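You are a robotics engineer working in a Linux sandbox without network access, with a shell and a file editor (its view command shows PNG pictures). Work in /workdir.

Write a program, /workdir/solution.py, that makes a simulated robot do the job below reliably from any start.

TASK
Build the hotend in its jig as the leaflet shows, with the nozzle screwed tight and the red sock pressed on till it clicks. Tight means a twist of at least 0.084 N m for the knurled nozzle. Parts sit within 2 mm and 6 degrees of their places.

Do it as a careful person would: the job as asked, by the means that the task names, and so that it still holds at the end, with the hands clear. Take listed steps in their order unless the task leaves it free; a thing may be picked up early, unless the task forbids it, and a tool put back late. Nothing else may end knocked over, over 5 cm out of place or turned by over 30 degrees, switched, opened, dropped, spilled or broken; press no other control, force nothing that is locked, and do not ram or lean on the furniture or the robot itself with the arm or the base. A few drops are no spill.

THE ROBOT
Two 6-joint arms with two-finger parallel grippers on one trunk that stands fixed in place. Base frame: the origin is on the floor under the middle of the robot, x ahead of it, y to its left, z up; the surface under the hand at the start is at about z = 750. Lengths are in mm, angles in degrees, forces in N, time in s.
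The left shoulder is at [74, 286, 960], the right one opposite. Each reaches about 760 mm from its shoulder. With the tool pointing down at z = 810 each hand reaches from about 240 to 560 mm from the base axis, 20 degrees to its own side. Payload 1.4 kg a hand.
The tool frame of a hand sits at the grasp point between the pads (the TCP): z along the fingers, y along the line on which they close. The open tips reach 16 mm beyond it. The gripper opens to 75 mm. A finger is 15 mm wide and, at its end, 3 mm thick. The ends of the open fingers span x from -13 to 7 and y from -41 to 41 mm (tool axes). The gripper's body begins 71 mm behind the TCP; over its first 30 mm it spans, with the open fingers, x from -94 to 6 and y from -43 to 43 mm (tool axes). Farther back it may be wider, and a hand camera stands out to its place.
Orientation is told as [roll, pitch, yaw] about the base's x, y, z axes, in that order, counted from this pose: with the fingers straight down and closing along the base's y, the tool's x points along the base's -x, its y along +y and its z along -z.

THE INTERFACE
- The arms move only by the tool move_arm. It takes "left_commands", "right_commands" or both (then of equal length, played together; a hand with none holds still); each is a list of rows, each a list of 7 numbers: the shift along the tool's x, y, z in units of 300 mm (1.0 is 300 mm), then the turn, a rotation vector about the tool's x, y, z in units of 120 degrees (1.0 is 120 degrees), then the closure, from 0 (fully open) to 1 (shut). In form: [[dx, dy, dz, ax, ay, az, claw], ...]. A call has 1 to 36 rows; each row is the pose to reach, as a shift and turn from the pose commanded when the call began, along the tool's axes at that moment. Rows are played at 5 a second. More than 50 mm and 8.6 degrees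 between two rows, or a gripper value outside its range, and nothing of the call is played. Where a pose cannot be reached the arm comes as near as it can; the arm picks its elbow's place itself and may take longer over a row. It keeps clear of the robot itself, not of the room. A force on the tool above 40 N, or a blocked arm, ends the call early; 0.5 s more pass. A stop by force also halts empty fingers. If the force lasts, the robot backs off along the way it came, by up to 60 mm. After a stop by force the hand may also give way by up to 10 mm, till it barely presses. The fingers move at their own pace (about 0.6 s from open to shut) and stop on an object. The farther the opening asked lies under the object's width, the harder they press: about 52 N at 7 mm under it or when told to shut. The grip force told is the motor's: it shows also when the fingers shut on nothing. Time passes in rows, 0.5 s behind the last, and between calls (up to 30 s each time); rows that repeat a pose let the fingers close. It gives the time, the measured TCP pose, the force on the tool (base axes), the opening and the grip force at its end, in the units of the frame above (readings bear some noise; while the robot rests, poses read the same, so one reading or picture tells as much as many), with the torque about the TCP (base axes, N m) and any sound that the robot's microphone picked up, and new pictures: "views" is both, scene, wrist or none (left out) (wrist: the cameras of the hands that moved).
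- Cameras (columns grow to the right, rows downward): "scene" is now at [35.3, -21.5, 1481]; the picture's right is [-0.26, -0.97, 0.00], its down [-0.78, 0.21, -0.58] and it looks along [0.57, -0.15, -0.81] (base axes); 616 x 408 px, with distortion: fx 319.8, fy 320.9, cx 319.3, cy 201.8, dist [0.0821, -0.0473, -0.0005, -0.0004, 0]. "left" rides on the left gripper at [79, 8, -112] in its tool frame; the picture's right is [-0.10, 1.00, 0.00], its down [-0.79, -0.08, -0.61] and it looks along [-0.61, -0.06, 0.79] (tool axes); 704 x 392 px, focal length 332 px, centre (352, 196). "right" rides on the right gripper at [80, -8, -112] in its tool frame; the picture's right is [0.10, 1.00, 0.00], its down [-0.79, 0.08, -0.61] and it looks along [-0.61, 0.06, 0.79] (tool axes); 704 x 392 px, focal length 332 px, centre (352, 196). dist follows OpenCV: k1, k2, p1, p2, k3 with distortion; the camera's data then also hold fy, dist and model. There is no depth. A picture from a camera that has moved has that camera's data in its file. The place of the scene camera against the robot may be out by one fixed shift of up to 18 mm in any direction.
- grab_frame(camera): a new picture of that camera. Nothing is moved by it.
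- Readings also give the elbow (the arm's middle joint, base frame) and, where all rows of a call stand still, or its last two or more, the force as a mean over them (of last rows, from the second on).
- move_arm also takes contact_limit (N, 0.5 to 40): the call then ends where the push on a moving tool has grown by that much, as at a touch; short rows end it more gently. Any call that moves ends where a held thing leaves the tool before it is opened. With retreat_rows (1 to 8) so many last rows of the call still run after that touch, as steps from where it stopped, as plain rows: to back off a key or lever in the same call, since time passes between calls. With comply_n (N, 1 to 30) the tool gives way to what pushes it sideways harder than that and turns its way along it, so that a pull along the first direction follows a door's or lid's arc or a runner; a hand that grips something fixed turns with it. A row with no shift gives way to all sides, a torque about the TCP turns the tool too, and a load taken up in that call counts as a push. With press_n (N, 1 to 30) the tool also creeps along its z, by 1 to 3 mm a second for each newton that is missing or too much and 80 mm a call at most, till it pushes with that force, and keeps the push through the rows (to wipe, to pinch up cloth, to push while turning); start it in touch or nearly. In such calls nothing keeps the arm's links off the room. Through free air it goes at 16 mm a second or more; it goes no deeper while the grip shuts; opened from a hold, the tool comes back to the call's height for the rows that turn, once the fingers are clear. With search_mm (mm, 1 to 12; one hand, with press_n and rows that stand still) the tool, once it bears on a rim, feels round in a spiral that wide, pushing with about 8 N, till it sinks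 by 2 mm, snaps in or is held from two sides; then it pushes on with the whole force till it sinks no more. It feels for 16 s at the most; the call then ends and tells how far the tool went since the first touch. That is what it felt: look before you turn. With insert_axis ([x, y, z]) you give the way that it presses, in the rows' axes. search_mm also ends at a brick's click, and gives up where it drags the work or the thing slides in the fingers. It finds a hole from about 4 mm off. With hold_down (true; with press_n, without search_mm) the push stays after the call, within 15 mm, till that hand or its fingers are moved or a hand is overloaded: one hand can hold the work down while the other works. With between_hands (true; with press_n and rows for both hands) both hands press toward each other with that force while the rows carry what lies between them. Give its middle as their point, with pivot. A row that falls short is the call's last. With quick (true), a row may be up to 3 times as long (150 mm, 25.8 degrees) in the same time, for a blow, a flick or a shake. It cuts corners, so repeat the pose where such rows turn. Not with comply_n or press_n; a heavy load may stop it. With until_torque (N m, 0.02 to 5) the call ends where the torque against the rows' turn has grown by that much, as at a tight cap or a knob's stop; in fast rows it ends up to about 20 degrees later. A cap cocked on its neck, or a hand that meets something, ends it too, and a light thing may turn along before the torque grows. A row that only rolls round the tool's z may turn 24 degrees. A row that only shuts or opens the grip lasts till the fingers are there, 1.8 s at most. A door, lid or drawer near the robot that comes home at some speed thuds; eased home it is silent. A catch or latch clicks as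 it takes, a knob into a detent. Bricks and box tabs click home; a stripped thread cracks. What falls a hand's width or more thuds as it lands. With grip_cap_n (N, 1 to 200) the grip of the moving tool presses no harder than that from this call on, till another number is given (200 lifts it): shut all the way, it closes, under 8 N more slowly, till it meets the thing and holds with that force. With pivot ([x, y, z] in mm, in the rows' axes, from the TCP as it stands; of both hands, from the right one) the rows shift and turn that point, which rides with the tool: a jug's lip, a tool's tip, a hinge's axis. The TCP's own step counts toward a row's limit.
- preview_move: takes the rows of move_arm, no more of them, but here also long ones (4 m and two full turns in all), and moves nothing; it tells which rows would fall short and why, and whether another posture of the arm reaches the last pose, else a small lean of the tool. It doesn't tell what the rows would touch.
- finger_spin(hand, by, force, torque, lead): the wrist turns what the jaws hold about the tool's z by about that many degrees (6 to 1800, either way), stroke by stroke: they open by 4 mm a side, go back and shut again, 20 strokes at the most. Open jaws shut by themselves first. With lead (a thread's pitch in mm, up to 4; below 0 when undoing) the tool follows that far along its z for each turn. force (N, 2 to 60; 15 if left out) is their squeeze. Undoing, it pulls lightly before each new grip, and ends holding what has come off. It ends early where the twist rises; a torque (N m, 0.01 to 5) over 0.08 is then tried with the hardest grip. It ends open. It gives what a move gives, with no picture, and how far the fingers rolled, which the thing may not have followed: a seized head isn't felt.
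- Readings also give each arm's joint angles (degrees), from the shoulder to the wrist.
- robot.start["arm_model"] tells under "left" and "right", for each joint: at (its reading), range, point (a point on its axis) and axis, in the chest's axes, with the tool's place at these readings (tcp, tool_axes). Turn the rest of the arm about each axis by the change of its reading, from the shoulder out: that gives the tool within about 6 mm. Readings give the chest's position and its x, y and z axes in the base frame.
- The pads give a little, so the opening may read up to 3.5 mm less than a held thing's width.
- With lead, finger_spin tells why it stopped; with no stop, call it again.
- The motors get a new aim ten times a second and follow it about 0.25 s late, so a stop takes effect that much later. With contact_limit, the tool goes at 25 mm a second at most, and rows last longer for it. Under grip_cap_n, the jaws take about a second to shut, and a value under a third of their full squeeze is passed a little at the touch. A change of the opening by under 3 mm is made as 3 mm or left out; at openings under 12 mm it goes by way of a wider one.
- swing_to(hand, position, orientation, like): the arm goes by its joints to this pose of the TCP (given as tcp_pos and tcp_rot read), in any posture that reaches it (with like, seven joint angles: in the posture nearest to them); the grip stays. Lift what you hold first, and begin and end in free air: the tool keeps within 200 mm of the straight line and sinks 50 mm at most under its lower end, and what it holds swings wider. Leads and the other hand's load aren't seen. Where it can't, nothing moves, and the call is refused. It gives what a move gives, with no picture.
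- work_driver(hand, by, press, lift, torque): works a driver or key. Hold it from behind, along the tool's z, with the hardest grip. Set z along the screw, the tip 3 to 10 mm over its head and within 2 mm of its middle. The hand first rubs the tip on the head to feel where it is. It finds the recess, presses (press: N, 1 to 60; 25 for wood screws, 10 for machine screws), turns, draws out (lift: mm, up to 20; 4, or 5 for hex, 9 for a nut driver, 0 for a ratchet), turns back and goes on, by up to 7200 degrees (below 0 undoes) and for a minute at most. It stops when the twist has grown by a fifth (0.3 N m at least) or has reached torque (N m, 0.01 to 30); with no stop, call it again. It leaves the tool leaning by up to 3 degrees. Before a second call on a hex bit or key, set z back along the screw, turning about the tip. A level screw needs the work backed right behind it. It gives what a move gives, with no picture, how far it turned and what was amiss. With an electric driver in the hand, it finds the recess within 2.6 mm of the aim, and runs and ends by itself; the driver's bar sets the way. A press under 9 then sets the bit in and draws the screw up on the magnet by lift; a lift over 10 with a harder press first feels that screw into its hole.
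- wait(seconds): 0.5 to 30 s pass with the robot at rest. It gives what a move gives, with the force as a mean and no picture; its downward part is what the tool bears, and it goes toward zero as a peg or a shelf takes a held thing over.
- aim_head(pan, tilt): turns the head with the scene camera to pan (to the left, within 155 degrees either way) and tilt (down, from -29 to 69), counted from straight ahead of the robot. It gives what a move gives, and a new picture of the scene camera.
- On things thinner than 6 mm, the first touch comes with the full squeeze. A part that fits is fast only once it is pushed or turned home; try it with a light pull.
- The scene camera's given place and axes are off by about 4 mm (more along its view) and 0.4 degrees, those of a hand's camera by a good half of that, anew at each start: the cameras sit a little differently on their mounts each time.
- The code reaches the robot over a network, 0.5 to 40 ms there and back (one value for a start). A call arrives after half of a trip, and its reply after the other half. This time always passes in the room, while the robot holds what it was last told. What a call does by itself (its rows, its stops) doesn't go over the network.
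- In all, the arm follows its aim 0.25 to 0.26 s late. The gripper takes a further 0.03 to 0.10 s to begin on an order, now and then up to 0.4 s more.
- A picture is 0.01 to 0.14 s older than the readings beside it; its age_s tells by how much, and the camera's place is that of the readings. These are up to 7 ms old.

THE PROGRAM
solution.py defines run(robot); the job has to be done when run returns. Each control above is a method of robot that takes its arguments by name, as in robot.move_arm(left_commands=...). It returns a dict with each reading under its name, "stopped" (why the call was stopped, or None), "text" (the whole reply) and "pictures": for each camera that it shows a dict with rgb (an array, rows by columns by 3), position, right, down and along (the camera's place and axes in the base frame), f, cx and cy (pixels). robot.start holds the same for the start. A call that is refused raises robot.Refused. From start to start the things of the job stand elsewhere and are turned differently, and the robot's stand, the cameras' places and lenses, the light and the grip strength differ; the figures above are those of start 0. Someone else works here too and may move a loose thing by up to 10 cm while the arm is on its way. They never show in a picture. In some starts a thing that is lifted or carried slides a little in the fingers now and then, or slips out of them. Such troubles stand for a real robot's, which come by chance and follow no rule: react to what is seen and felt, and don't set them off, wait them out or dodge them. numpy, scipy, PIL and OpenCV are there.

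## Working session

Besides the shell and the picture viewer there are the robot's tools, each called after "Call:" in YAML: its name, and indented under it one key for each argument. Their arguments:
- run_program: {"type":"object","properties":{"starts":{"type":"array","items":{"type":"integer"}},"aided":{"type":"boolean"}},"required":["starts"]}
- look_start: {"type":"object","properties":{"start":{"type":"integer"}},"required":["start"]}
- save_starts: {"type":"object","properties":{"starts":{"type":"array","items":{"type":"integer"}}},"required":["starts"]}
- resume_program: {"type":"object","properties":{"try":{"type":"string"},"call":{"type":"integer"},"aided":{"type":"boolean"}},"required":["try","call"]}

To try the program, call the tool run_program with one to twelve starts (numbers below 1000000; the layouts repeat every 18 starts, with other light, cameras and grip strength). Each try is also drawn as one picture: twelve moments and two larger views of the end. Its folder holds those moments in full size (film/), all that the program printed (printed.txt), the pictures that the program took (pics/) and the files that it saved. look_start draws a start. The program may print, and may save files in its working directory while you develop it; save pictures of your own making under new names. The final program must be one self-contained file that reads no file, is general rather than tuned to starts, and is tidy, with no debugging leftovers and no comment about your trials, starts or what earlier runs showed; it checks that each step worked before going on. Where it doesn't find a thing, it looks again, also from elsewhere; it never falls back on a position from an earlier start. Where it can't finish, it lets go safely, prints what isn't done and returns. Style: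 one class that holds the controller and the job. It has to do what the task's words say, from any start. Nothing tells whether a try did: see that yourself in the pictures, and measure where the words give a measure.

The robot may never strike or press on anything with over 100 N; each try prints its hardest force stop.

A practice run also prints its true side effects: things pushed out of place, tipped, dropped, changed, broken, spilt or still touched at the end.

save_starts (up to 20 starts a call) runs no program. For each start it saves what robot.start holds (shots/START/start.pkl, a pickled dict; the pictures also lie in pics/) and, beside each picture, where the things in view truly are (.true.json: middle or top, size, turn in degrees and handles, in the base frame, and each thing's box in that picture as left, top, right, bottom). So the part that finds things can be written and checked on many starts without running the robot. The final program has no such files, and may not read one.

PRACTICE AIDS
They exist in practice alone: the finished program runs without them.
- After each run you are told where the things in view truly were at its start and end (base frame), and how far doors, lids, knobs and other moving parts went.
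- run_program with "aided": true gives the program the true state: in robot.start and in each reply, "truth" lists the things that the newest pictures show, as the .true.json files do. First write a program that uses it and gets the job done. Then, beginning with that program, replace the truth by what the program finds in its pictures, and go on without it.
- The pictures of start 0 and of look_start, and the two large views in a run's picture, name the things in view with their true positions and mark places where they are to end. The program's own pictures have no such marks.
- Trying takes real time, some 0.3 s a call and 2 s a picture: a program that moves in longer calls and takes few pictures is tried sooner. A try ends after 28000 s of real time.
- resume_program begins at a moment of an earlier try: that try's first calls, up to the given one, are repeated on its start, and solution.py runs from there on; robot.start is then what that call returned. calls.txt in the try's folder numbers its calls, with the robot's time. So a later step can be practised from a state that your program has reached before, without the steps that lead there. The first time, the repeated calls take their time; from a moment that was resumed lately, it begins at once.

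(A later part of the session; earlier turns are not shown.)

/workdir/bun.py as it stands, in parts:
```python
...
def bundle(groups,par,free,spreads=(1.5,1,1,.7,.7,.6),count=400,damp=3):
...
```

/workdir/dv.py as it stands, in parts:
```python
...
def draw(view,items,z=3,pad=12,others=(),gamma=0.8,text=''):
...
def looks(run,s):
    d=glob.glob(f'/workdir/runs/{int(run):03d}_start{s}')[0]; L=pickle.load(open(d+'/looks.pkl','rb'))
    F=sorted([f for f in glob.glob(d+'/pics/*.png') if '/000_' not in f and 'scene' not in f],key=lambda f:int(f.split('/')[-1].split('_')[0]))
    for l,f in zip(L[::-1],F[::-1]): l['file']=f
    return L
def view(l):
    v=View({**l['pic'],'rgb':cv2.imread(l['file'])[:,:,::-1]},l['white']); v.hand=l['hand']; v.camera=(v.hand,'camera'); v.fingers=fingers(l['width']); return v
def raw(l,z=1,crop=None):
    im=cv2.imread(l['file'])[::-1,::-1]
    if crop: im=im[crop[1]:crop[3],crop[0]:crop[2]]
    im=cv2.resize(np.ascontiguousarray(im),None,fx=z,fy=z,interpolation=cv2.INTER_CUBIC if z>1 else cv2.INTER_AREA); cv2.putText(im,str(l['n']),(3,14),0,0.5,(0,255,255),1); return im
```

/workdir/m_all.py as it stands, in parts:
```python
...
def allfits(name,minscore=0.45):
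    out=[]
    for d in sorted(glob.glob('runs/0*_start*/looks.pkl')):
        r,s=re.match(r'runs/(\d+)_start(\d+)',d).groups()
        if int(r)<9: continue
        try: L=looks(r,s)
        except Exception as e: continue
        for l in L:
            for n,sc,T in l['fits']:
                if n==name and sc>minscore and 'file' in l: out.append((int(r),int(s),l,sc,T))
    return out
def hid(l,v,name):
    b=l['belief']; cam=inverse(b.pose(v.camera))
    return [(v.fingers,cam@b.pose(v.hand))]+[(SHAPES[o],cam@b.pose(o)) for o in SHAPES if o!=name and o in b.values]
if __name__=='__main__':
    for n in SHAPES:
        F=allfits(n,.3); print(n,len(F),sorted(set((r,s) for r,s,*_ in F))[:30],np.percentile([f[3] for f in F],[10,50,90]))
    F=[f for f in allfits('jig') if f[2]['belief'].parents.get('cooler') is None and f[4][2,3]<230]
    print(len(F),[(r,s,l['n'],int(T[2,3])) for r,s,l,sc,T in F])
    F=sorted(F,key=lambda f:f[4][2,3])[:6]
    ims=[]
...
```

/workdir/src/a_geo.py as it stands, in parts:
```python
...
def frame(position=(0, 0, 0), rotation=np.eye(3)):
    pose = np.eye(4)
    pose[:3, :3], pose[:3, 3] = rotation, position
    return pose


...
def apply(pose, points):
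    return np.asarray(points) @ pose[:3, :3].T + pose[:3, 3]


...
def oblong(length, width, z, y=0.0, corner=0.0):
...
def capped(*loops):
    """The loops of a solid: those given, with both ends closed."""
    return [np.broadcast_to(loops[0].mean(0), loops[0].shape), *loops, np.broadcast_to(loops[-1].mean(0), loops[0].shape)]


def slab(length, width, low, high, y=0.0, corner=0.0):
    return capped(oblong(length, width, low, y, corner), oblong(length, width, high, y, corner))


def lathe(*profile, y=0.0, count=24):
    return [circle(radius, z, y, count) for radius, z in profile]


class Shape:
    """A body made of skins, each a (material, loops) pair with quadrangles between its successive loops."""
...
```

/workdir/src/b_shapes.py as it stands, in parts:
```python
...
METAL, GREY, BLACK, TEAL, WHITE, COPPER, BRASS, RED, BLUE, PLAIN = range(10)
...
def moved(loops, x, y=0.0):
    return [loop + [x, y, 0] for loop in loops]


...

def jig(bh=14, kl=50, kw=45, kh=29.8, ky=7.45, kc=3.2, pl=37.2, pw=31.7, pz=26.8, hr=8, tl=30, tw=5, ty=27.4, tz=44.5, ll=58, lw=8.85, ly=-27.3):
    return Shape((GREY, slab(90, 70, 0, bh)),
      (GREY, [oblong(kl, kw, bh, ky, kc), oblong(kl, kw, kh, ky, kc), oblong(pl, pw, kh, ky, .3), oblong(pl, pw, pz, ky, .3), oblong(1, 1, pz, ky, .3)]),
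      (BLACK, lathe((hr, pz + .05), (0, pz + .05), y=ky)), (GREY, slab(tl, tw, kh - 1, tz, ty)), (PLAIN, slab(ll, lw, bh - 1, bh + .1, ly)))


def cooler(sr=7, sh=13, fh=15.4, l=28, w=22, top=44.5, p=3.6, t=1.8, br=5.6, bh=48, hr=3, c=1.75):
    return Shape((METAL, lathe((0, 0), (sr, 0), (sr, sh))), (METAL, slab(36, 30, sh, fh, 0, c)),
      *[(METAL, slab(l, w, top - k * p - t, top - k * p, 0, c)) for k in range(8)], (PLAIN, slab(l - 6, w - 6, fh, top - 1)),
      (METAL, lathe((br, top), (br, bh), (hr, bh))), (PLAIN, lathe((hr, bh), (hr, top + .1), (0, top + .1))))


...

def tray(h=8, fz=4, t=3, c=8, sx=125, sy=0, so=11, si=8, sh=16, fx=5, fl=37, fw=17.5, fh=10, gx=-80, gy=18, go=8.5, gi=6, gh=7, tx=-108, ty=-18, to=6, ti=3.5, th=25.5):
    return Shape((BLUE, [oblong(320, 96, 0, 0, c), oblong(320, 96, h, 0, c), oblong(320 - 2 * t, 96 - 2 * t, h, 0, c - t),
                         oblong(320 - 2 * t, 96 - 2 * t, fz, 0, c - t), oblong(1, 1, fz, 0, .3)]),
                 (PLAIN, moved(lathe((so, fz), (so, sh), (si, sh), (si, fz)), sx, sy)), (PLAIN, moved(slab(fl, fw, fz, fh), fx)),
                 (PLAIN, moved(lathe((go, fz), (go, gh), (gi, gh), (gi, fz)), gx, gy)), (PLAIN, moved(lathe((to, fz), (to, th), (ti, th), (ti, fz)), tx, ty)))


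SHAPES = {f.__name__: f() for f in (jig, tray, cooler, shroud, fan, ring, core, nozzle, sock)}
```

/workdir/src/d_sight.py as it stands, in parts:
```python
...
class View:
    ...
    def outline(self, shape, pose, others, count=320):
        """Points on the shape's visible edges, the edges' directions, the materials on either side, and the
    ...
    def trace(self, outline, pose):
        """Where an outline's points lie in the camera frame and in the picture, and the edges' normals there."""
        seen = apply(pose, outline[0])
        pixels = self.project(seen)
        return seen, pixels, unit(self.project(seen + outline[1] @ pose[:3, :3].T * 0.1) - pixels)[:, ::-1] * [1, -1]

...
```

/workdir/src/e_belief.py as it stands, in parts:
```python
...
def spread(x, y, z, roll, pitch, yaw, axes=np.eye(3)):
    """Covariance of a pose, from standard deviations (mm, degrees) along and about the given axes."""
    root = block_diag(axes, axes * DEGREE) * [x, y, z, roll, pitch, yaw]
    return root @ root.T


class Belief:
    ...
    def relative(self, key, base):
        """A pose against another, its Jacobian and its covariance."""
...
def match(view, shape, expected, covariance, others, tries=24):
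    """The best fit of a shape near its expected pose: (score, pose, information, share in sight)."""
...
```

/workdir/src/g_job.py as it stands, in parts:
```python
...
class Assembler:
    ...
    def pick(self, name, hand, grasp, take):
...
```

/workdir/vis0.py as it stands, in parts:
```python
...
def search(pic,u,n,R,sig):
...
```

View /workdir/v/a.png

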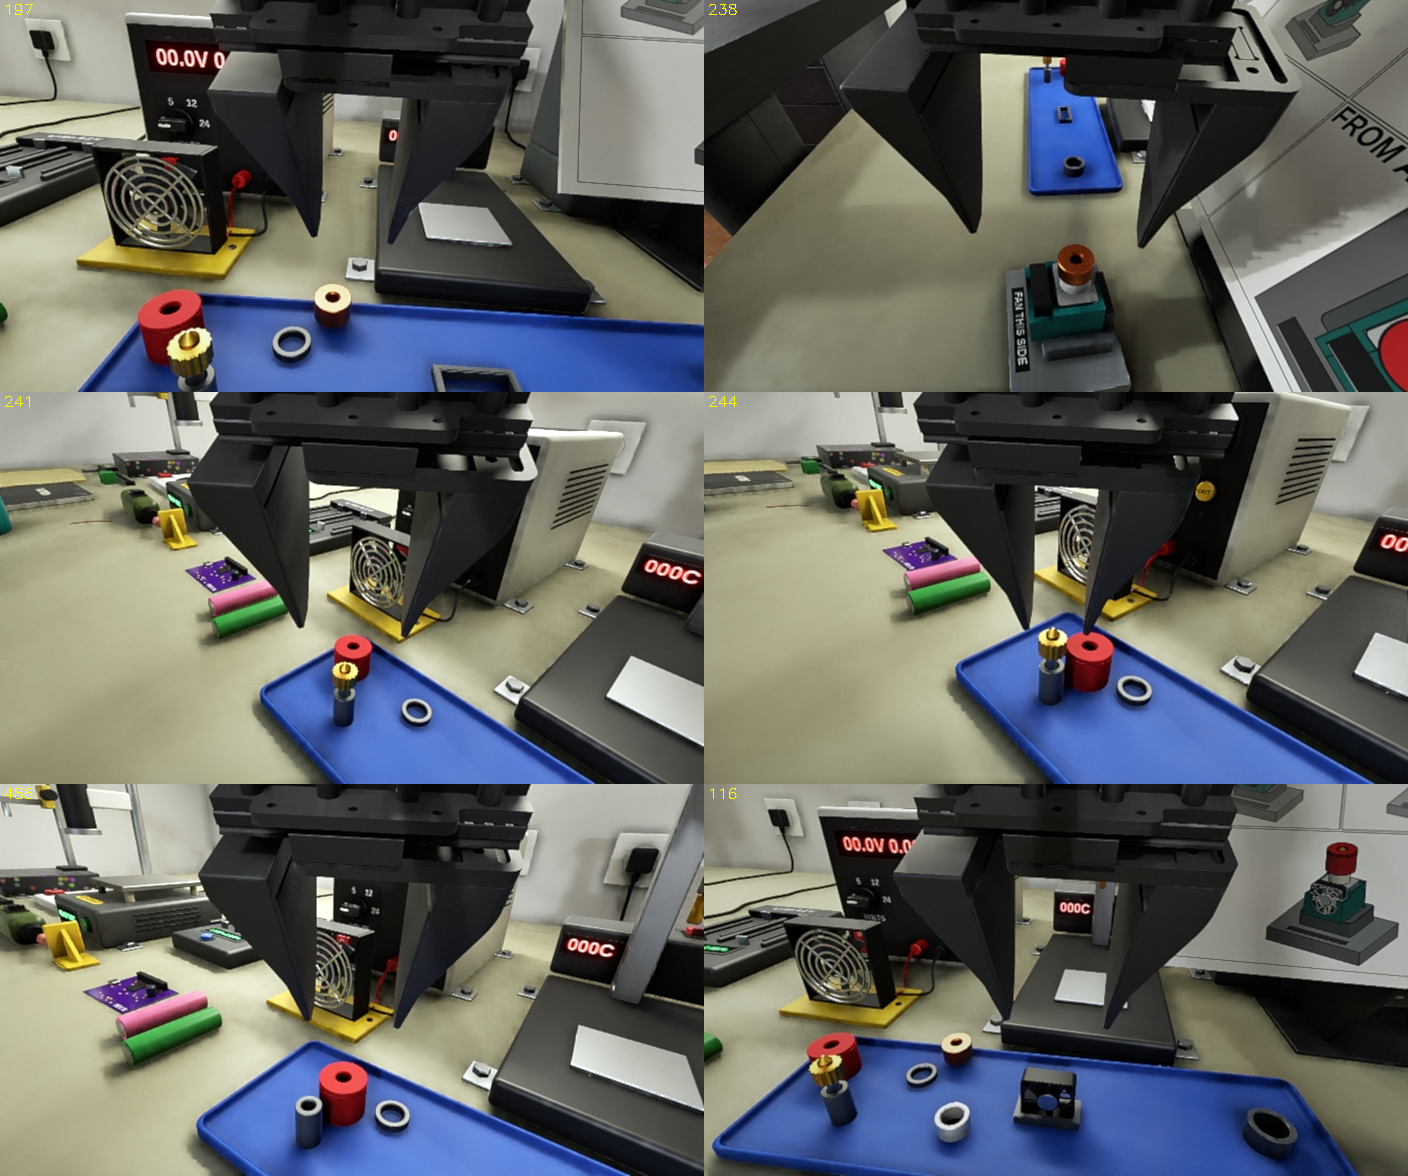

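```bash
cd /workdir; export OPENBLAS_NUM_THREADS=1; python3 - <<'E'
s=open('dv.py').read()
s=s.replace("    return L\n","    for l in L:\n        if 'belief' in l and not hasattr(l['belief'],'flex'): l['belief'].flex=dict.fromkeys(SIDES,np.zeros(6))\n    return L\n")
open('dv.py','w').write(s)
s=open('m_all.py').read()
s=s.replace("    for n in SHAPES:\n        F=allfits(n,.3); print(n,len(F),sorted(set((r,s) for r,s,*_ in F))[:30],np.percentile([f[3] for f in F],[10,50,90]))\n","").replace("    print(len(F),[(r,s,l['n'],int(T[2,3])) for r,s,l,sc,T in F])\n","")
open('m_all.py','w').write(s)
E
rm v/a.png; python3 m_all.py
```

```text
(no output)
```

View /workdir/v/a.png

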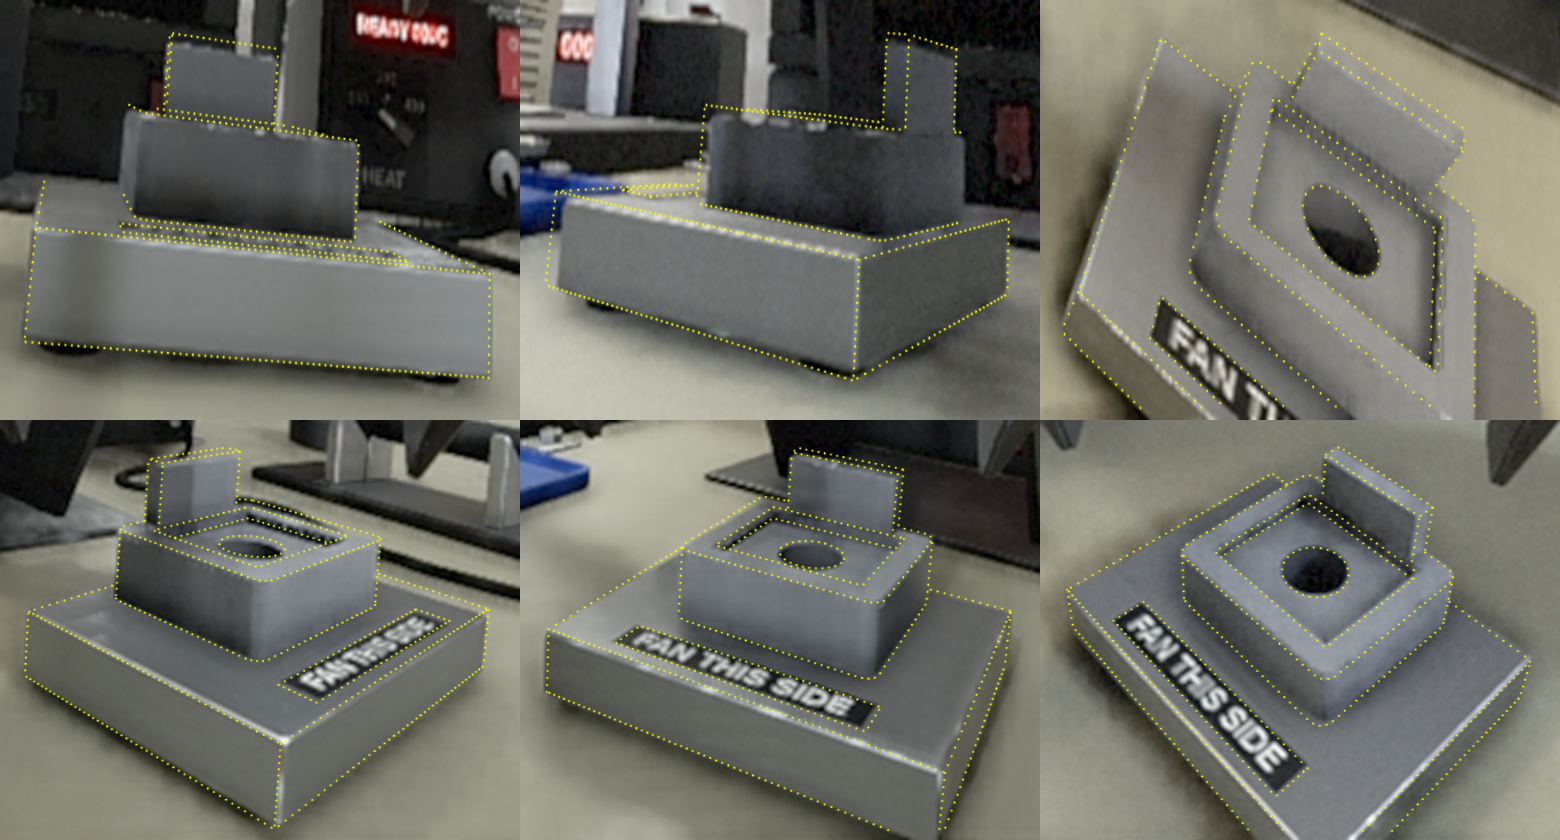

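```bash
cd /workdir; export OPENBLAS_NUM_THREADS=1; python3 - <<'E'
s=open('src/b_shapes.py').read()
a=s.index("def jig("); b=s.index("def cooler(")
s=s[:a]+'''def jig(b0=1, bl=90, bw=70, bh=15, kl=50, kw=45, kh=30.8, ky=7.45, py=7.6, kc=3.2, pl=37.2, pw=31.7, pz=27.8, hr=8, tl=30, tw=5, ty=27.4, tz=45.5, ll=58, lw=8.85, ly=-27.3):
    return Shape((GREY, slab(bl, bw, b0, bh)),
      (GREY, [oblong(kl, kw, bh, ky, kc), oblong(kl, kw, kh, ky, kc), oblong(pl, pw, kh, py, .3), oblong(pl, pw, pz, py, .3), oblong(1, 1, pz, py, .3)]),
      (BLACK, lathe((hr, pz + .05), (0, pz + .05), y=py)), (GREY, slab(tl, tw, kh - 1, tz, ty)), (PLAIN, slab(ll, lw, bh - 1, bh + .1, ly)))


'''+s[b:]
open('src/b_shapes.py','w').write(s)
E
cat > m_all2.py <<'E'
from m_all import *
import inspect, b_shapes
def fit(name,fixed,maxd=230,n=40,pick=None,shift=0,rounds=2):
    f=getattr(b_shapes,name); par={k:p.default for k,p in inspect.signature(f).parameters.items()}
    F=[x for x in allfits(name,.4 if name!='tray' else .25) if x[4][2,3]<maxd and (pick is None or pick(x))]
    rng=np.random.default_rng(0); F=[F[i] for i in rng.permutation(len(F))[:n]]
    make=lambda p: f(**p); G=[]
    for r,s,l,sc,T in F:
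        v=view(l); H=hid(l,v,name); v.maps=v.colour=None
        G.append(dict(pose=T@frame(Z*shift),prior=(T@frame(Z*shift),spread(2,2,2,1,1,1)),obs=[(v,make,(lambda H:lambda p,T:H)(H),None)]))
    print(name,len(G),end=' ')
    par=bundle(G,par,[k for k in par if k not in fixed],spreads=(1.5,1,1,.7,.7,.6)); return par,G
if __name__=='__main__':
    fit('jig',['b0','bl'],pick=lambda x:x[2]['belief'].parents.get('cooler')!='jig',shift=-1,maxd=260)
    fit('cooler',['bh'],pick=lambda x:x[2]['belief'].parents.get('shroud')!='cooler')
    fit('shroud',['H'])
    fit('fan',['l','h'])
    fit('ring',['r']); fit('core',['r']); fit('nozzle',['h']); fit('sock',['r'])
E
python3 m_all2.py
```

```text
jig 40 met 0.702 bw=69.89,bh=15.21,kl=50.20,kw=44.21,kh=30.30,ky=7.80,py=7.59,kc=2.47,pl=36.72,pw=31.51,pz=27.65,hr=8.05,tl=30.02,tw=5.08,ty=27.26,tz=44.68,ll=58.05,lw=8.69,ly=-27.32 | weak: []
cooler 40 met 0.782 sr=6.46,sh=13.21,fh=15.48,l=28.16,w=22.06,top=45.15,p=3.62,t=2.11,br=5.74,hr=2.77,c=1.84 | weak: []
shroud 40 met 0.671 h=22.78,yb2=17.85,ym2=-4.34,ym=-7.56,yf2=-17.88,wi=28.54,wf=30.41,r=12.48,zc=16.69,g=14.56,g2=21.64,fz=2.82 | weak: []
fan 40 met 0.748 t=9.84,c=2.97,hr=5.82 | weak: []
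ring 23 met 0.771 h=9.62,ri=5.87 | weak: []
core 40 met 0.750 h=15.50,sh=4.15,sr=6.38,ri=3.61 | weak: ['sh', 'sr']
nozzle 38 met 0.608 sr=2.58,k0=30.09,k1=38.49,kr=6.48,cr=2.85,c1=40.58 | weak: []
sock 22 met 0.688 h=21.72,ri=9.73,hr=3.97,hz=19.29 | weak: ['ri']
```

```bash
cd /workdir; export OPENBLAS_NUM_THREADS=1; python3 - <<'E'
import re
s=open('src/b_shapes.py').read()
def setp(fn,txt):
    global s
    m=re.search(r'def %s\((.*?)\):'%fn,s); d=dict(x.strip().split('=') for x in m.group(1).split(','))
    d.update(dict(x.split('=') for x in txt.split(','))); s=s[:m.start(1)]+', '.join(f'{k}={v}' for k,v in d.items())+s[m.end(1):]
setp('jig','bh=15.2,kl=50.2,kw=44.2,kh=30.4,ky=7.8,py=7.7,kc=2.5,pl=36.8,pw=31.5,pz=27.7,ty=27.3,tz=44.7,lw=8.7')
setp('cooler','sr=6.5,sh=12.6,fh=15,top=44.6,p=3.62,t=2.1,br=5.7,bh=47.6,hr=2.8')
setp('shroud','h=22.8,ym2=-4.3,wi=28.6,wf=30.5,r=12.5,zc=16.7,fz=2.8')
setp('fan','c=3,hr=5.8'); setp('ring','h=9.7,ri=5.9'); setp('core','h=15.7,sh=4,ri=3.6'); setp('nozzle','k0=30.1,kr=6.45,c1=40.6'); setp('sock','h=21.8')
open('src/b_shapes.py','w').write(s)
E
cat > m_stack.py <<'E'
from m_all import *
import copy
def merge(items):
    s=copy.copy(items[0][0])
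    s.triangles=np.concatenate([apply(T,h.triangles) for h,T in items]); s.materials=np.concatenate([h.materials for h,T in items]); s.edges=np.concatenate([apply(T,h.edges) for h,T in items])
    s.normals=np.concatenate([h.normals for h,T in items]); s.sharp=np.concatenate([h.sharp for h,T in items]); s.corners=np.concatenate([apply(T,h.corners) for h,T in items]); return s
par=dict(cooler_y=7.8,cooler_z=15.5,shroud_y=1,shroud_z=30.6,fan_y=-11.6,fan_z=33.4,ring_y=7.8,ring_z=60.2,core_y=7.8,core_z=66,nozzle_y=7.8,nozzle_z=57.7,sock_y=7.8,sock_z=72)
G=[]; makes={}
for r,s,l,sc,T in allfits('jig'):
    if 'orbit' not in l or len(l['orbit'])<2 or (r,s) in((19,2),(14,2)) and len(l['orbit'])>2: continue
    names=tuple(n for n in l['orbit'] if n!='jig' and not(r==27 and (n=='nozzle' or n=='sock' and l['n']<545)))
    if r==27 and l['n']<545: continue
    mk=makes.setdefault(names,(lambda names:lambda p:merge([(SHAPES['jig'],np.eye(4))]+[(SHAPES[n],frame([0,p[n+'_y'],p[n+'_z']])) for n in names]))(names))
    v=view(l); v.maps=v.colour=None; H=hid(l,v,'jig')[:1]; T=T@frame(-Z)
    G.append(dict(pose=T,obs=[(v,mk,(lambda H:lambda p,T:H)(H),None)]))
print(len(G),[len(k) for k in makes])
par=bundle(G,par,list(par),count=700)
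ims=[cv2.resize(draw(g['obs'][0][0],[(g['obs'][0][1](par),g['pose'])],4,gamma=.6),(500,560)) for g in (G[1],G[-5],G[-1])]; cv2.imwrite('v/a.png',np.hstack(ims))
E
python3 m_stack.py
```

```text
47 [1, 2, 3, 5, 6, 6]
met 0.630 cooler_y=7.89,cooler_z=15.15,shroud_y=0.72,shroud_z=30.58,fan_y=-11.96,fan_z=33.31,ring_y=8.12,ring_z=59.66,core_y=7.92,core_z=65.95,nozzle_y=7.37,nozzle_z=57.76,sock_y=8.00,sock_z=71.72 | weak: ['ring_y', 'nozzle_y', 'nozzle_z', 'sock_y', 'sock_z']
```

View /workdir/v/a.png

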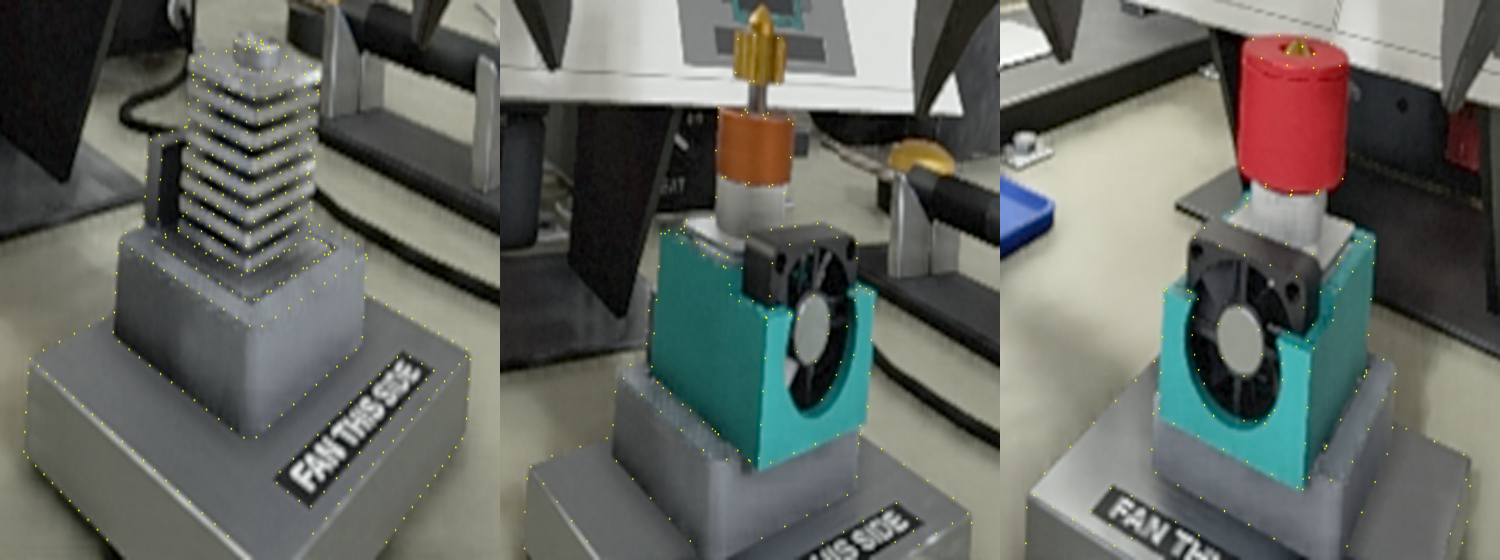

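```bash
cd /workdir; export OPENBLAS_NUM_THREADS=1; python3 - <<'E'
import re
s=open('src/b_shapes.py').read()
def setp(fn,txt):
    global s
    m=re.search(r'def %s\((.*?)\):'%fn,s); d=dict(x.strip().split('=') for x in m.group(1).split(','))
    d.update(dict(x.split('=') for x in txt.split(','))); s=s[:m.start(1)]+', '.join(f'{k}={v}' for k,v in d.items())+s[m.end(1):]
setp('jig','b0=1.3,bh=15.5,kh=30.7,pz=28,tz=45,py=7.8'); setp('ring','h=9.9')
a=s.index("def tray("); b=s.index("SHAPES =")
s=s[:a]+'''def tray(L=320, W=96, b0=0, h=8, fz=4, t=3, c=8, so=11, si=8, sh=12, fl=37, fw=17.5, ft=3, fh=10, go=9.5, gi=7, gh=7.5, to=5.5, ti=3.3, th=26, sx=125, gx=-80, gy=18, tx=-108, ty=-18):
    return Shape((BLUE, [oblong(L, W, b0, 0, c), oblong(L, W, h, 0, c), oblong(L - 2 * t, W - 2 * t, h, 0, c - t),
                         oblong(L - 2 * t, W - 2 * t, fz, 0, c - t), oblong(1, 1, fz, 0, .3)]),
                 (PLAIN, moved(lathe((so, fz), (so, sh), (si, sh), (si, fz)), sx)),
                 (PLAIN, moved([oblong(fl, fw, fz), oblong(fl, fw, fh), oblong(fl - 2 * ft, fw - 2 * ft, fh), oblong(fl - 2 * ft, fw - 2 * ft, fz)], 5)),
                 (PLAIN, moved(lathe((go, fz), (go, gh), (gi, gh), (gi, fz)), gx, gy)), (PLAIN, moved(lathe((to, fz), (to, th), (ti, th), (ti, fz)), tx, ty)))


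'''+s[b:]
open('src/b_shapes.py','w').write(s)
s=open('src/f_plan.py').read()
s=s.replace("(0, 8, 16), 11","(0, 7.9, 15.5), 12").replace("(0, -6.85, 15.4)","(0, -7.05, 15.4)").replace("(0, 0, 5.7), 4.3","(0, 0, 6), 4").replace("(0, 0, -14.2), 30.2","(0, 0, -14.3), 30.1").replace("(0, 0, 4.3), 25, 6","(0, 0, 5.8), 19, 5")
open('src/f_plan.py','w').write(s)
E
cat > m_tray.py <<'E'
from m_all2 import *
import b_shapes
f=b_shapes.tray; par={k:p.default for k,p in inspect.signature(f).parameters.items()}; make=lambda p:f(**p); G=[]
for r,s in((19,0),(20,0),(27,0),(19,2),(18,6),(14,2)):
    for l in looks(r,s):
        b=l['belief']
        if 'tray' not in b.values or 'file' not in l or 'core' not in b.values and r!=19: continue
        v=view(l); T,_,C=b.relative('tray',v.camera); H=hid(l,v,'tray')
        if v.outline(SHAPES['tray'],T,H)[3]<.4 or np.linalg.norm(T[:3,3])>270: continue
        sc,T,_,_=match(v,SHAPES['tray'],T,C+spread(2,2,2,.3,.3,.3),H); v.maps=v.colour=None
        if sc>.3: G.append(dict(pose=T,prior=(T,spread(2,2,2,.5,.5,.5)),obs=[(v,make,(lambda H:lambda p,T:H)(H),None)],tag=(r,s,l['n'])))
G=G[::max(1,len(G)//45)]; print(len(G))
par=bundle(G,par,[k for k in par if k not in('L','fz')],spreads=(2.5,2,1.5,1.5,1,1,.7,.7),count=700)
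S=[g for g in G if g['tag'][0] in(20,27)][:2]+[g for g in G if g['tag'][0]==19 and g['tag'][2]>100][:2]
ims=[draw(g['obs'][0][0],[(make(par),g['pose'])],2.2,others=g['obs'][0][2](0,0),gamma=.7) for g in S]
W=max(i.shape[1] for i in ims); cv2.imwrite('v/a.png',np.vstack([np.pad(i,((0,0),(0,W-i.shape[1]),(0,0))) for i in ims]))
E
rm v/a.png; python3 m_tray.py
```

```text
18
met 0.535 W=94.72,b0=0.79,h=9.18,t=1.48,c=6.50,so=10.87,si=8.20,sh=13.26,fl=36.78,fw=16.13,ft=2.24,fh=10.63,go=9.49,gi=6.41,gh=7.87,to=6.29,ti=3.58,th=25.73,sx=125.83,gx=-81.28,gy=19.63,tx=-109.52,ty=-17.30 | weak: ['c']
```

View /workdir/v/a.png

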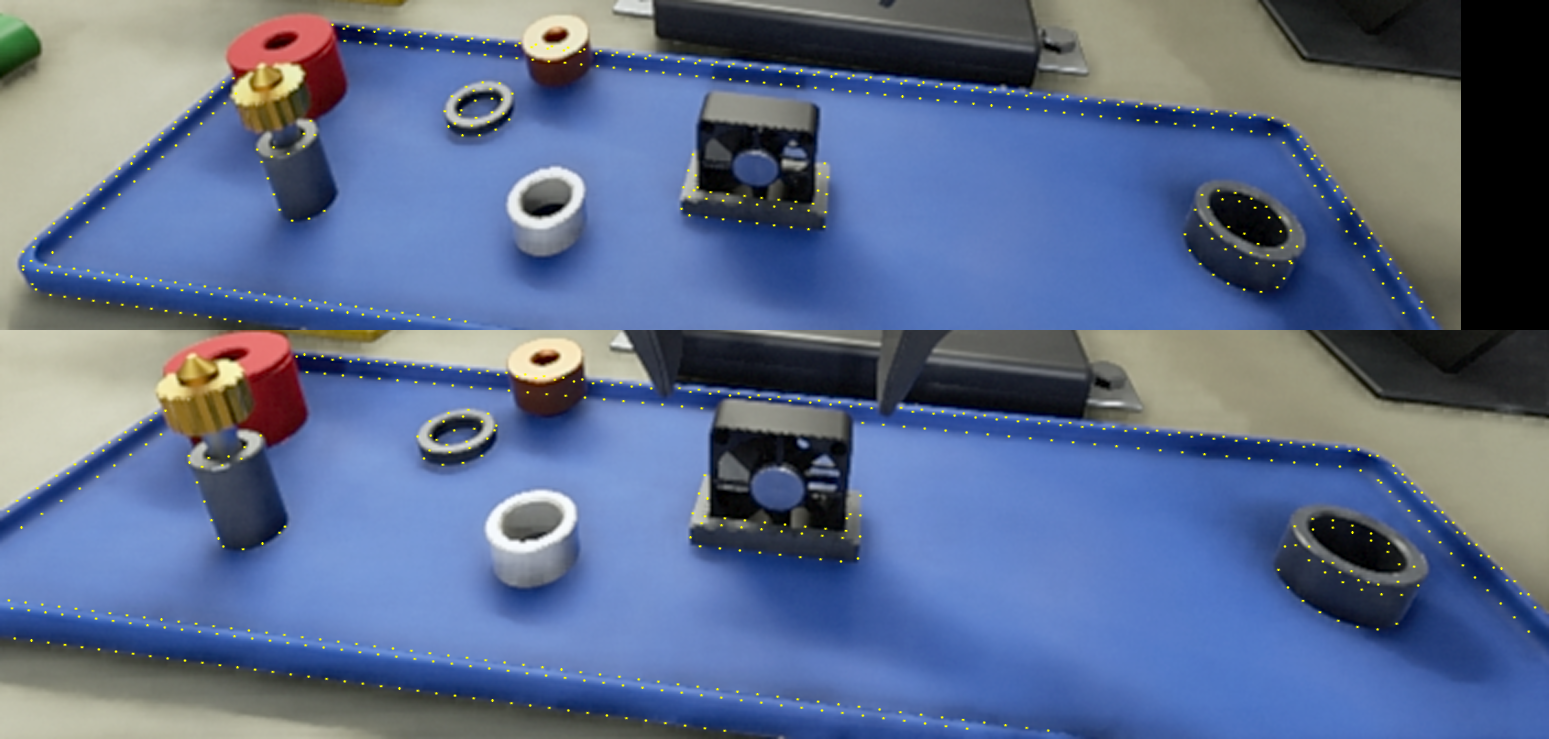

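```bash
cd /workdir; export OPENBLAS_NUM_THREADS=1; sed -i 's/def tray(L=320, W=96, b0=0, h=8, fz=4, t=3, c=8, so=11, si=8, sh=12, fl=37, fw=17.5, ft=3, fh=10, go=9.5, gi=7, gh=7.5, to=5.5, ti=3.3/def tray(L=319, W=95, b0=0.6, h=9, fz=4, t=2, c=6.5, so=10.8, si=7.7, sh=16, fl=36.8, fw=16.5, ft=2.6, fh=10.3, go=9.4, gi=6.4, gh=7.7, to=6.2, ti=3.4/' src/b_shapes.py; sed -i "s/not in('L','fz')/not in('fz','sx','gx','gy','tx','ty')/; s/spreads=(2.5,2,1.5,1.5,1,1,.7,.7)/spreads=(1.5,1.5,1,1,.7,.7)/; s/or np.linalg.norm(T\[:3,3\])>270/or np.linalg.norm(T[:3,3])>330/; s/\[3\]<.4 or/[3]<.3 or/; s/in((19,0),(20,0),(27,0),(19,2),(18,6),(14,2))/in((19,0),(20,0),(27,0),(19,2),(18,6),(14,2),(9,4),(14,0))/; s/ or 'core' not in b.values and r!=19//" m_tray.py; rm v/a.png; python3 m_tray.py
```

```text
52
met 0.523 L=318.06,W=94.59,b0=1.01,h=9.21,t=1.51,c=6.30,so=10.98,si=8.15,sh=16.29,fl=36.57,fw=16.01,ft=2.34,fh=10.39,go=9.03,gi=6.52,gh=8.52,to=6.17,ti=3.54,th=26.13 | weak: []
```

View /workdir/v/a.png

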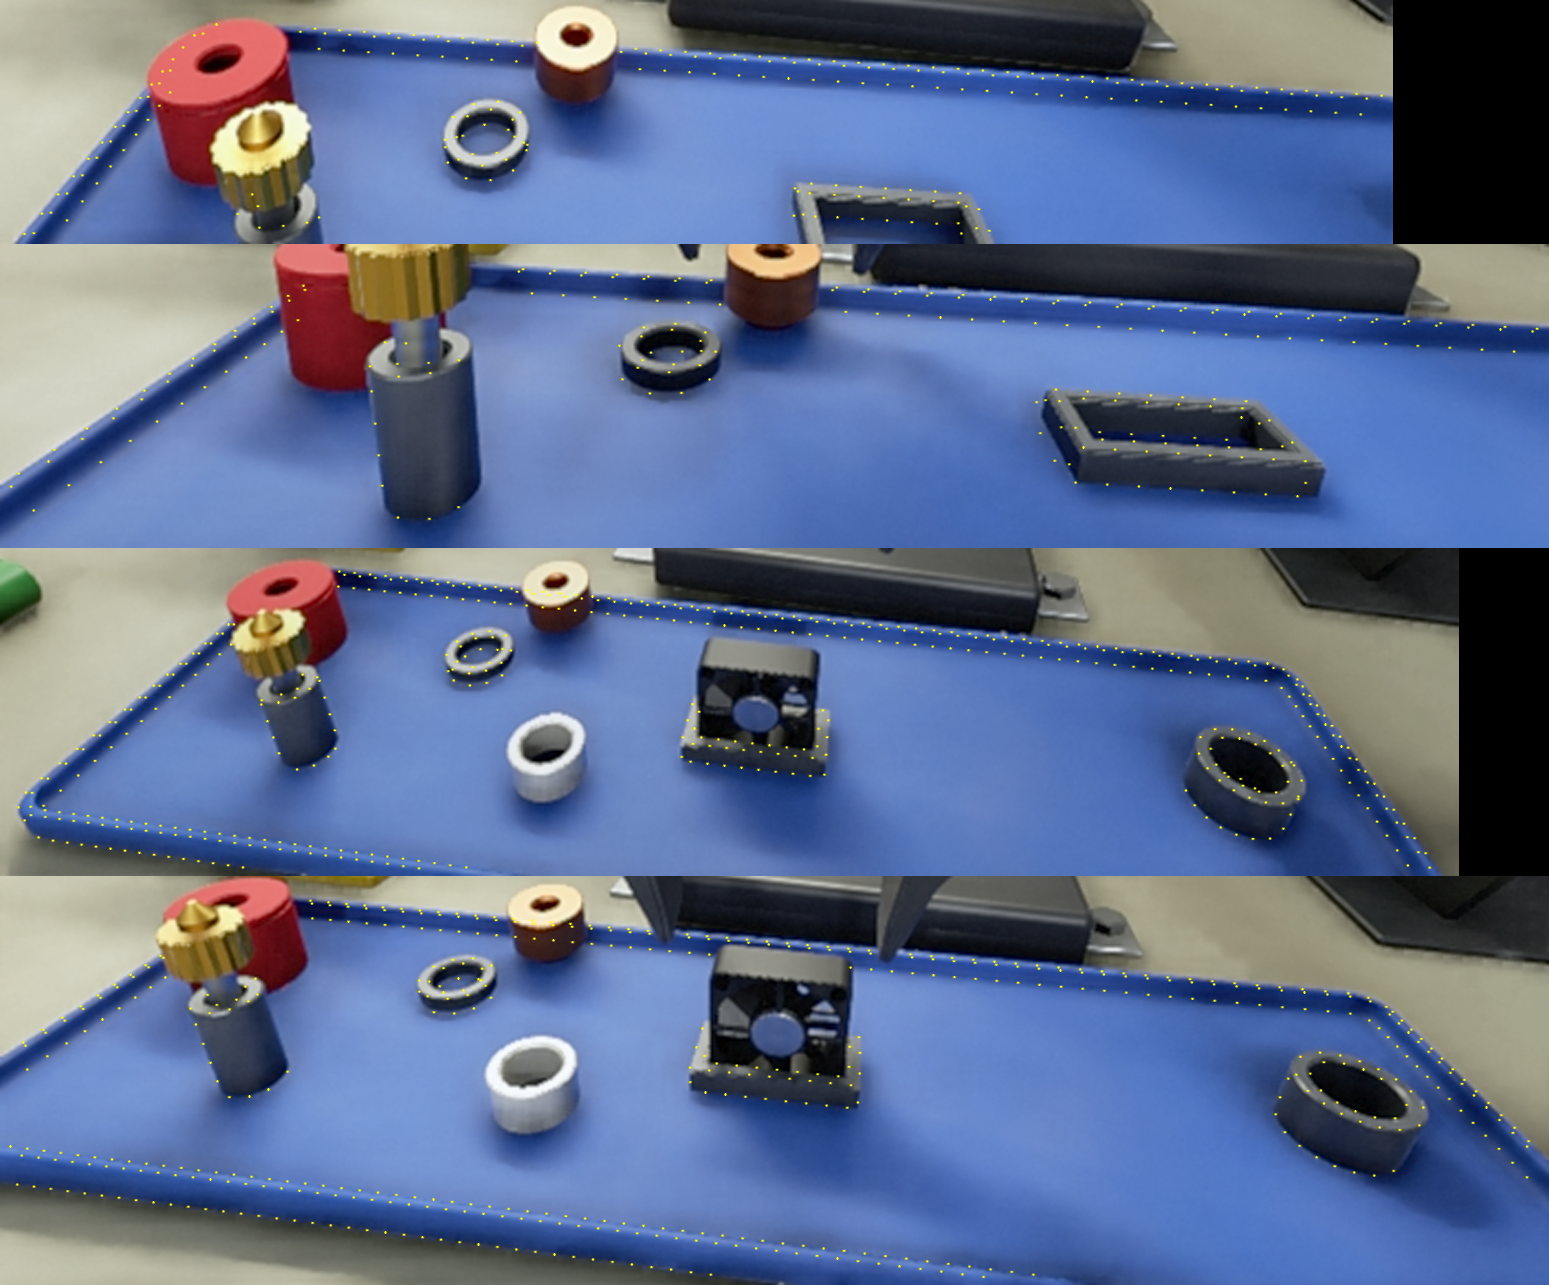

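```bash
cd /workdir; export OPENBLAS_NUM_THREADS=1; cp src/b_shapes.py old_shapes.py; cat > src/b_shapes.py <<'E'
from a_geo import *

METAL, GREY, BLACK, TEAL, WHITE, COPPER, BRASS, RED, BLUE, PLAIN = range(10)


def moved(loops, x, y=0.0):
    return [loop + [x, y, 0] for loop in loops]


def on_edge(loops):
    return [loop[:, [0, 2, 1]] for loop in loops]


def tube(outer, inner, low, high):
    return lathe((outer, low), (outer, high), (inner, high), (inner, low))


def cut_wall(height, gap, front, back, half=18.5, radius=12.5, centre=16.7):
    """A wall of the shroud, with its round opening that is cut through to the top."""
    start = np.arcsin(gap / 2 / radius)
    inner = [(radius * np.sin(a), centre + radius * np.cos(a)) for a in np.linspace(start, 2 * np.pi - start, 17)]
    inner = [(gap / 2, height), *inner, (-gap / 2, height)]
    outer = [(half, height)] * 4 + [(half, 0)] * 5 + [(0, 0)] + [(-half, 0)] * 5 + [(-half, height)] * 4
    return capped(*[np.array([[x, front, z], [u, front, w], [u, back, w], [x, back, z]])
                    for (x, z), (u, w) in zip(inner, outer)])


def fingers(width):
    cuts = ((16, 5.6, -7.2, 2.6, 0.1), (-10.7, 5.65, -29.8, 7.37, 0.83), (-42, 6.1, -58.7, 20, 3), (-62, 6.1, -90, 27, 3))
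    return Shape(*[(PLAIN, capped(*[np.array([[edge, side * width / 2, z], [back, side * (width / 2 + inner), z],
                                              [back, side * (width / 2 + inner + 2), z],
                                              [edge, side * (width / 2 + outer), z]])
                                    for z, edge, back, outer, inner in cuts])) for side in (1, -1)])


# Each shape stands on z = 0, the way up that it has in the hotend, with the fan's side toward -y.
SHAPES = {
    'jig': Shape(
        (GREY, slab(90, 70, 1.3, 15.5)), (GREY, slab(30, 5, 30, 45, 27.3)), (PLAIN, slab(58, 8.7, 15, 15.6, -27.3)),
        (GREY, [oblong(length, width, z, 7.8, corner) for length, width, z, corner in (
            (50.2, 44.2, 15.5, 2.5), (50.2, 44.2, 30.7, 2.5), (36.8, 31.5, 30.7, 0.3), (36.8, 31.5, 28, 0.3), (1, 1, 28, 0.3))]),
        (BLACK, lathe((8, 28.05), (0, 28.05), y=7.8))),
    'tray': Shape(
        (BLUE, [oblong(319.4 - 2 * inset, 95.6 - 2 * inset, z, 0, 7 - inset) for inset, z in (
            (0, 0.8), (0, 8.4), (0.3, 9.1), (0.9, 9.6), (1.6, 9.6), (2.2, 9.1), (2.5, 8.4), (2.5, 4))] + [oblong(1, 1, 4, 0, 0.3)]),
        (PLAIN, moved(tube(11, 8.1, 4, 16.2), 125)), (PLAIN, moved(tube(9.1, 6.5, 4, 8.2), -80, 18)),
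        (PLAIN, moved(tube(6.2, 3.5, 4, 26), -108, -18)),
        (PLAIN, moved([oblong(36.6, 16.2, 4), oblong(36.6, 16.2, 10.3), oblong(31.7, 11.4, 10.3), oblong(31.7, 11.4, 4)], 5))),
    'cooler': Shape(
        (METAL, lathe((0, 0), (6.5, 0), (6.5, 12.6))), (METAL, slab(36, 30, 12.6, 15, 0, 1.75)),
        *[(METAL, slab(28, 22, 42.5 - 3.62 * k, 44.6 - 3.62 * k, 0, 1.75)) for k in range(8)], (PLAIN, slab(22, 16, 15, 43.6)),
        (METAL, lathe((5.7, 44.6), (5.7, 47.6), (2.8, 47.6))), (PLAIN, lathe((2.8, 47.6), (2.8, 44.7), (0, 44.7)))),
    'shroud': Shape(
        (TEAL, cut_wall(26.8, 14.5, 17.9, 21)), (TEAL, cut_wall(26.8, 14.5, -7.6, -4.3)), (TEAL, cut_wall(22.8, 21.7, -21, -17.8)),
        *[(TEAL, moved(slab(4.2, 22.2, 0, 26.8, 6.8), 16.4 * side)) for side in (1, -1)],
        *[(TEAL, moved(slab(3.2, 10.2, 0, 22.8, -12.7), 16.9 * side)) for side in (1, -1)], (TEAL, slab(30.6, 10.2, 0, 2.8, -12.7))),
    'fan': Shape((BLACK, on_edge(slab(30, 30, -5, 5, 15, 3))), (METAL, on_edge(lathe((5.8, -5.1), (0, -5.1), y=15)))),
    'ring': Shape((WHITE, lathe((5.9, 0), (9, 0), (9, 9.9), (5.9, 9.9))), (PLAIN, lathe((5.9, 9.9), (5.9, 0)))),
    'core': Shape((COPPER, lathe((3.6, 0), (5.5, 0), (5.5, 4), (10, 4), (10, 15.7), (3.6, 15.7))), (PLAIN, lathe((3.6, 15.7), (3.6, 0)))),
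    'nozzle': Shape((METAL, lathe((0, 0), (2.6, 0), (2.6, 30.1))),
                    (BRASS, lathe((2.6, 30.1), (6.45, 30.1), (6.45, 38.5), (2.9, 38.5), (2.9, 40.6), (0.5, 44), (0, 44)))),
    'sock': Shape((RED, lathe((10.2, 0), (13, 0), (13, 21.8), (4, 21.8))), (PLAIN, lathe((4, 21.8), (4, 19), (10.2, 19), (10.2, 0)))),
}
E
cat > m_col.py <<'E'
from m_all import *
# colours of materials at fitted poses
S={m:[] for m in range(9)}; per={}
for name in SHAPES:
    F=allfits(name,.45 if name!='tray' else .35); rng=np.random.default_rng(0)
    for i in rng.permutation(len(F))[:40]:
        r,s,l,sc,T=F[i]; v=view(l); o=v.outline(SHAPES[name],T,hid(l,v,name)); 
        if len(o[0])<20: continue
        _,px,ac=v.trace(o,T); P=np.clip(np.round(np.r_[px+1.8*ac,px-1.8*ac]).astype(int),0,v.size-1); m=o[2].T.ravel()
        for k in range(9):
            c=v.colour[P[m==k,1],P[m==k,0]]
            if len(c): S[k].append(c); per.setdefault((k,r,s),[]).append(c)
for k,n in enumerate('METAL GREY BLACK TEAL WHITE COPPER BRASS RED BLUE'.split()):
    c=np.concatenate(S[k]); print(n,*[np.percentile(c[:,i],[10,25,50,75,90]) for i in range(3)],COLOURS[k])
E
python3 m_col.py
```

```text
METAL [-0.17 -0.08 -0.05 -0.03 -0.02] [0.05 0.11 0.17 0.23 0.45] [-1.35 -0.77 -0.38 -0.11  0.16] ((0, 0.15, 0.2), (0.1, 0.15, 0.5))
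GREY [-0.1  -0.08 -0.06 -0.04 -0.02] [0.06 0.13 0.18 0.22 0.24] [-1.17 -0.83 -0.53 -0.24  0.  ] ((-0.05, 0.25, -0.5), (0.08, 0.12, 0.4))
BLACK [-0.24 -0.11 -0.05 -0.02 -0.01] [0.08 0.11 0.16 0.31 0.56] [-2.01 -1.67 -1.33 -0.9  -0.41] ((0, 0.25, -1.4), (0.15, 0.3, 0.5))
TEAL [-1.46 -1.28 -1.01 -0.61 -0.31] [0.09 0.14 0.18 0.21 0.34] [-1.6  -1.23 -0.78 -0.31  0.05] ((-0.9, 0.15, -0.5), (0.45, 0.2, 0.7))
WHITE [-0.11 -0.05 -0.04 -0.03 -0.01] [0.13 0.17 0.21 0.27 0.42] [-0.17  0.13  0.54  0.74  0.81] ((0, 0.15, 0.3), (0.1, 0.15, 0.3))
COPPER [0.13 0.33 0.58 0.73 0.83] [-0.7  -0.49 -0.3  -0.1   0.05] [-1.58 -1.17 -0.85 -0.47  0.18] ((0.6, -0.4, -0.2), (0.3, 0.35, 0.9))
BRASS [0.05 0.21 0.34 0.47 0.6 ] [-1.09 -0.89 -0.66 -0.42 -0.12] [-1.87 -1.58 -1.05 -0.51  0.33] ((0.25, -0.8, -0.1), (0.17, 0.5, 0.9))
RED [0.73 0.89 1.01 1.5  1.69] [0.13 0.17 0.22 0.29 0.63] [-1.32 -0.96 -0.31  0.01  0.11] ((1.4, 0.2, -0.5), (0.45, 0.3, 0.7))
BLUE [-0.58 -0.48 -0.39 -0.28 -0.04] [0.21 0.69 0.81 0.94 1.06] [-1.01 -0.7  -0.35 -0.07  0.07] ((-0.4, 1.0, -0.5), (0.3, 0.35, 0.7))
```

```bash
cd /workdir; export OPENBLAS_NUM_THREADS=1; ls -d runs/007* runs/008*; sed -n 1,30p runs/008_start*/solution.py | head -30; python3 - <<'E'
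from dv import *
ims=[]
for d in sorted(glob.glob('runs/00[78]_start*')):
    r,s=d[5:8],d.split('start')[1]; L=looks(r,s); ims.append(raw(L[2],.55)); cv2.putText(ims[-1],s,(30,14),0,.5,(0,0,255),1)
print(len(ims),L[0].keys(),[(l['n'],l['hand']) for l in L])
ims+= [0*ims[0]]*(-len(ims)%4); cv2.imwrite('v/a.png',np.vstack([np.hstack(ims[i:i+4]) for i in range(0,len(ims),4)]))
E
```

```text
runs/007_start0
runs/007_start1
runs/007_start2
runs/007_start3
runs/007_start4
runs/007_start5
runs/007_start6
runs/007_start7
runs/007_start8
runs/008_start11
runs/008_start12
runs/008_start14
runs/008_start15
runs/008_start17
runs/008_start9
import sys; sys.path.insert(0,'/workdir')
from devjob import *
def run(robot):
    j=Dev(robot)
    def main():
        for h in SIDES: j.look(h)
        for h in SIDES: j.swing(h,hand_pose([300,-SIDES[h]*300,950]))
        for h,spots in(('right',[('jig',[0,0,20],0),('tray',[120,0,0],0),('tray',[0,0,0],-15)]),('left',[('tray',[-20,0,0],15),('tray',[-130,0,0],0),('tray',[-190,0,0],0)])):
            for k,(n,p,a) in enumerate(spots):
                if n not in j.truth: continue
                t=j.truth[n]; P=apply(upright([*t['centre'][:2],755],t['yaw']),p); T=j.lookout(h,P,250,a)
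                if T is None: continue
                j.swing(h,T); j.grip(h,[0,30,0][k]); v=j.look(h); j.track(v,h)
                for n in('jig','tray'):
                    if n in j.truth and n not in j.belief.values: j.seed(n)
                    if n in j.truth: j.track(v,n)
            j.swing(h,hand_pose([300,-SIDES[h]*300,950]))
        if abs(j.truth['jig']['centre'][1]+140)<2:
            j.swing('right',hand_pose([330,-260,900],8))
            for P,yaw,pitch in(([400,20,1050],-100,-52),([220,20,1000],-65,-52)):
                j.swing('left',hand_pose(P,yaw,pitch)); j.grip('left',0); j.look('left'); j.grip('left',75); j.look('left')
            j.swing('right',hand_pose([330,-260,900],98)); j.look('left')
            j.swing('left',hand_pose([400,20,1050],-100,-52)); j.look('left')
    j.guard(main)
import sys; sys.path.insert(0,'/workdir')
from devjob import *
def run(robot):
    j=Dev(robot)
    def main():
        for h in SIDES: j.look(h)
15 dict_keys(['n', 'hand', 'pic', 'white', 'width', 'belief', 'truth', 'seen', 'fits', 'file']) [(1, 'left'), (2, 'right'), (7, 'right'), (10, 'right'), (13, 'right'), (17, 'left'), (20, 'left'), (23, 'left')]
```

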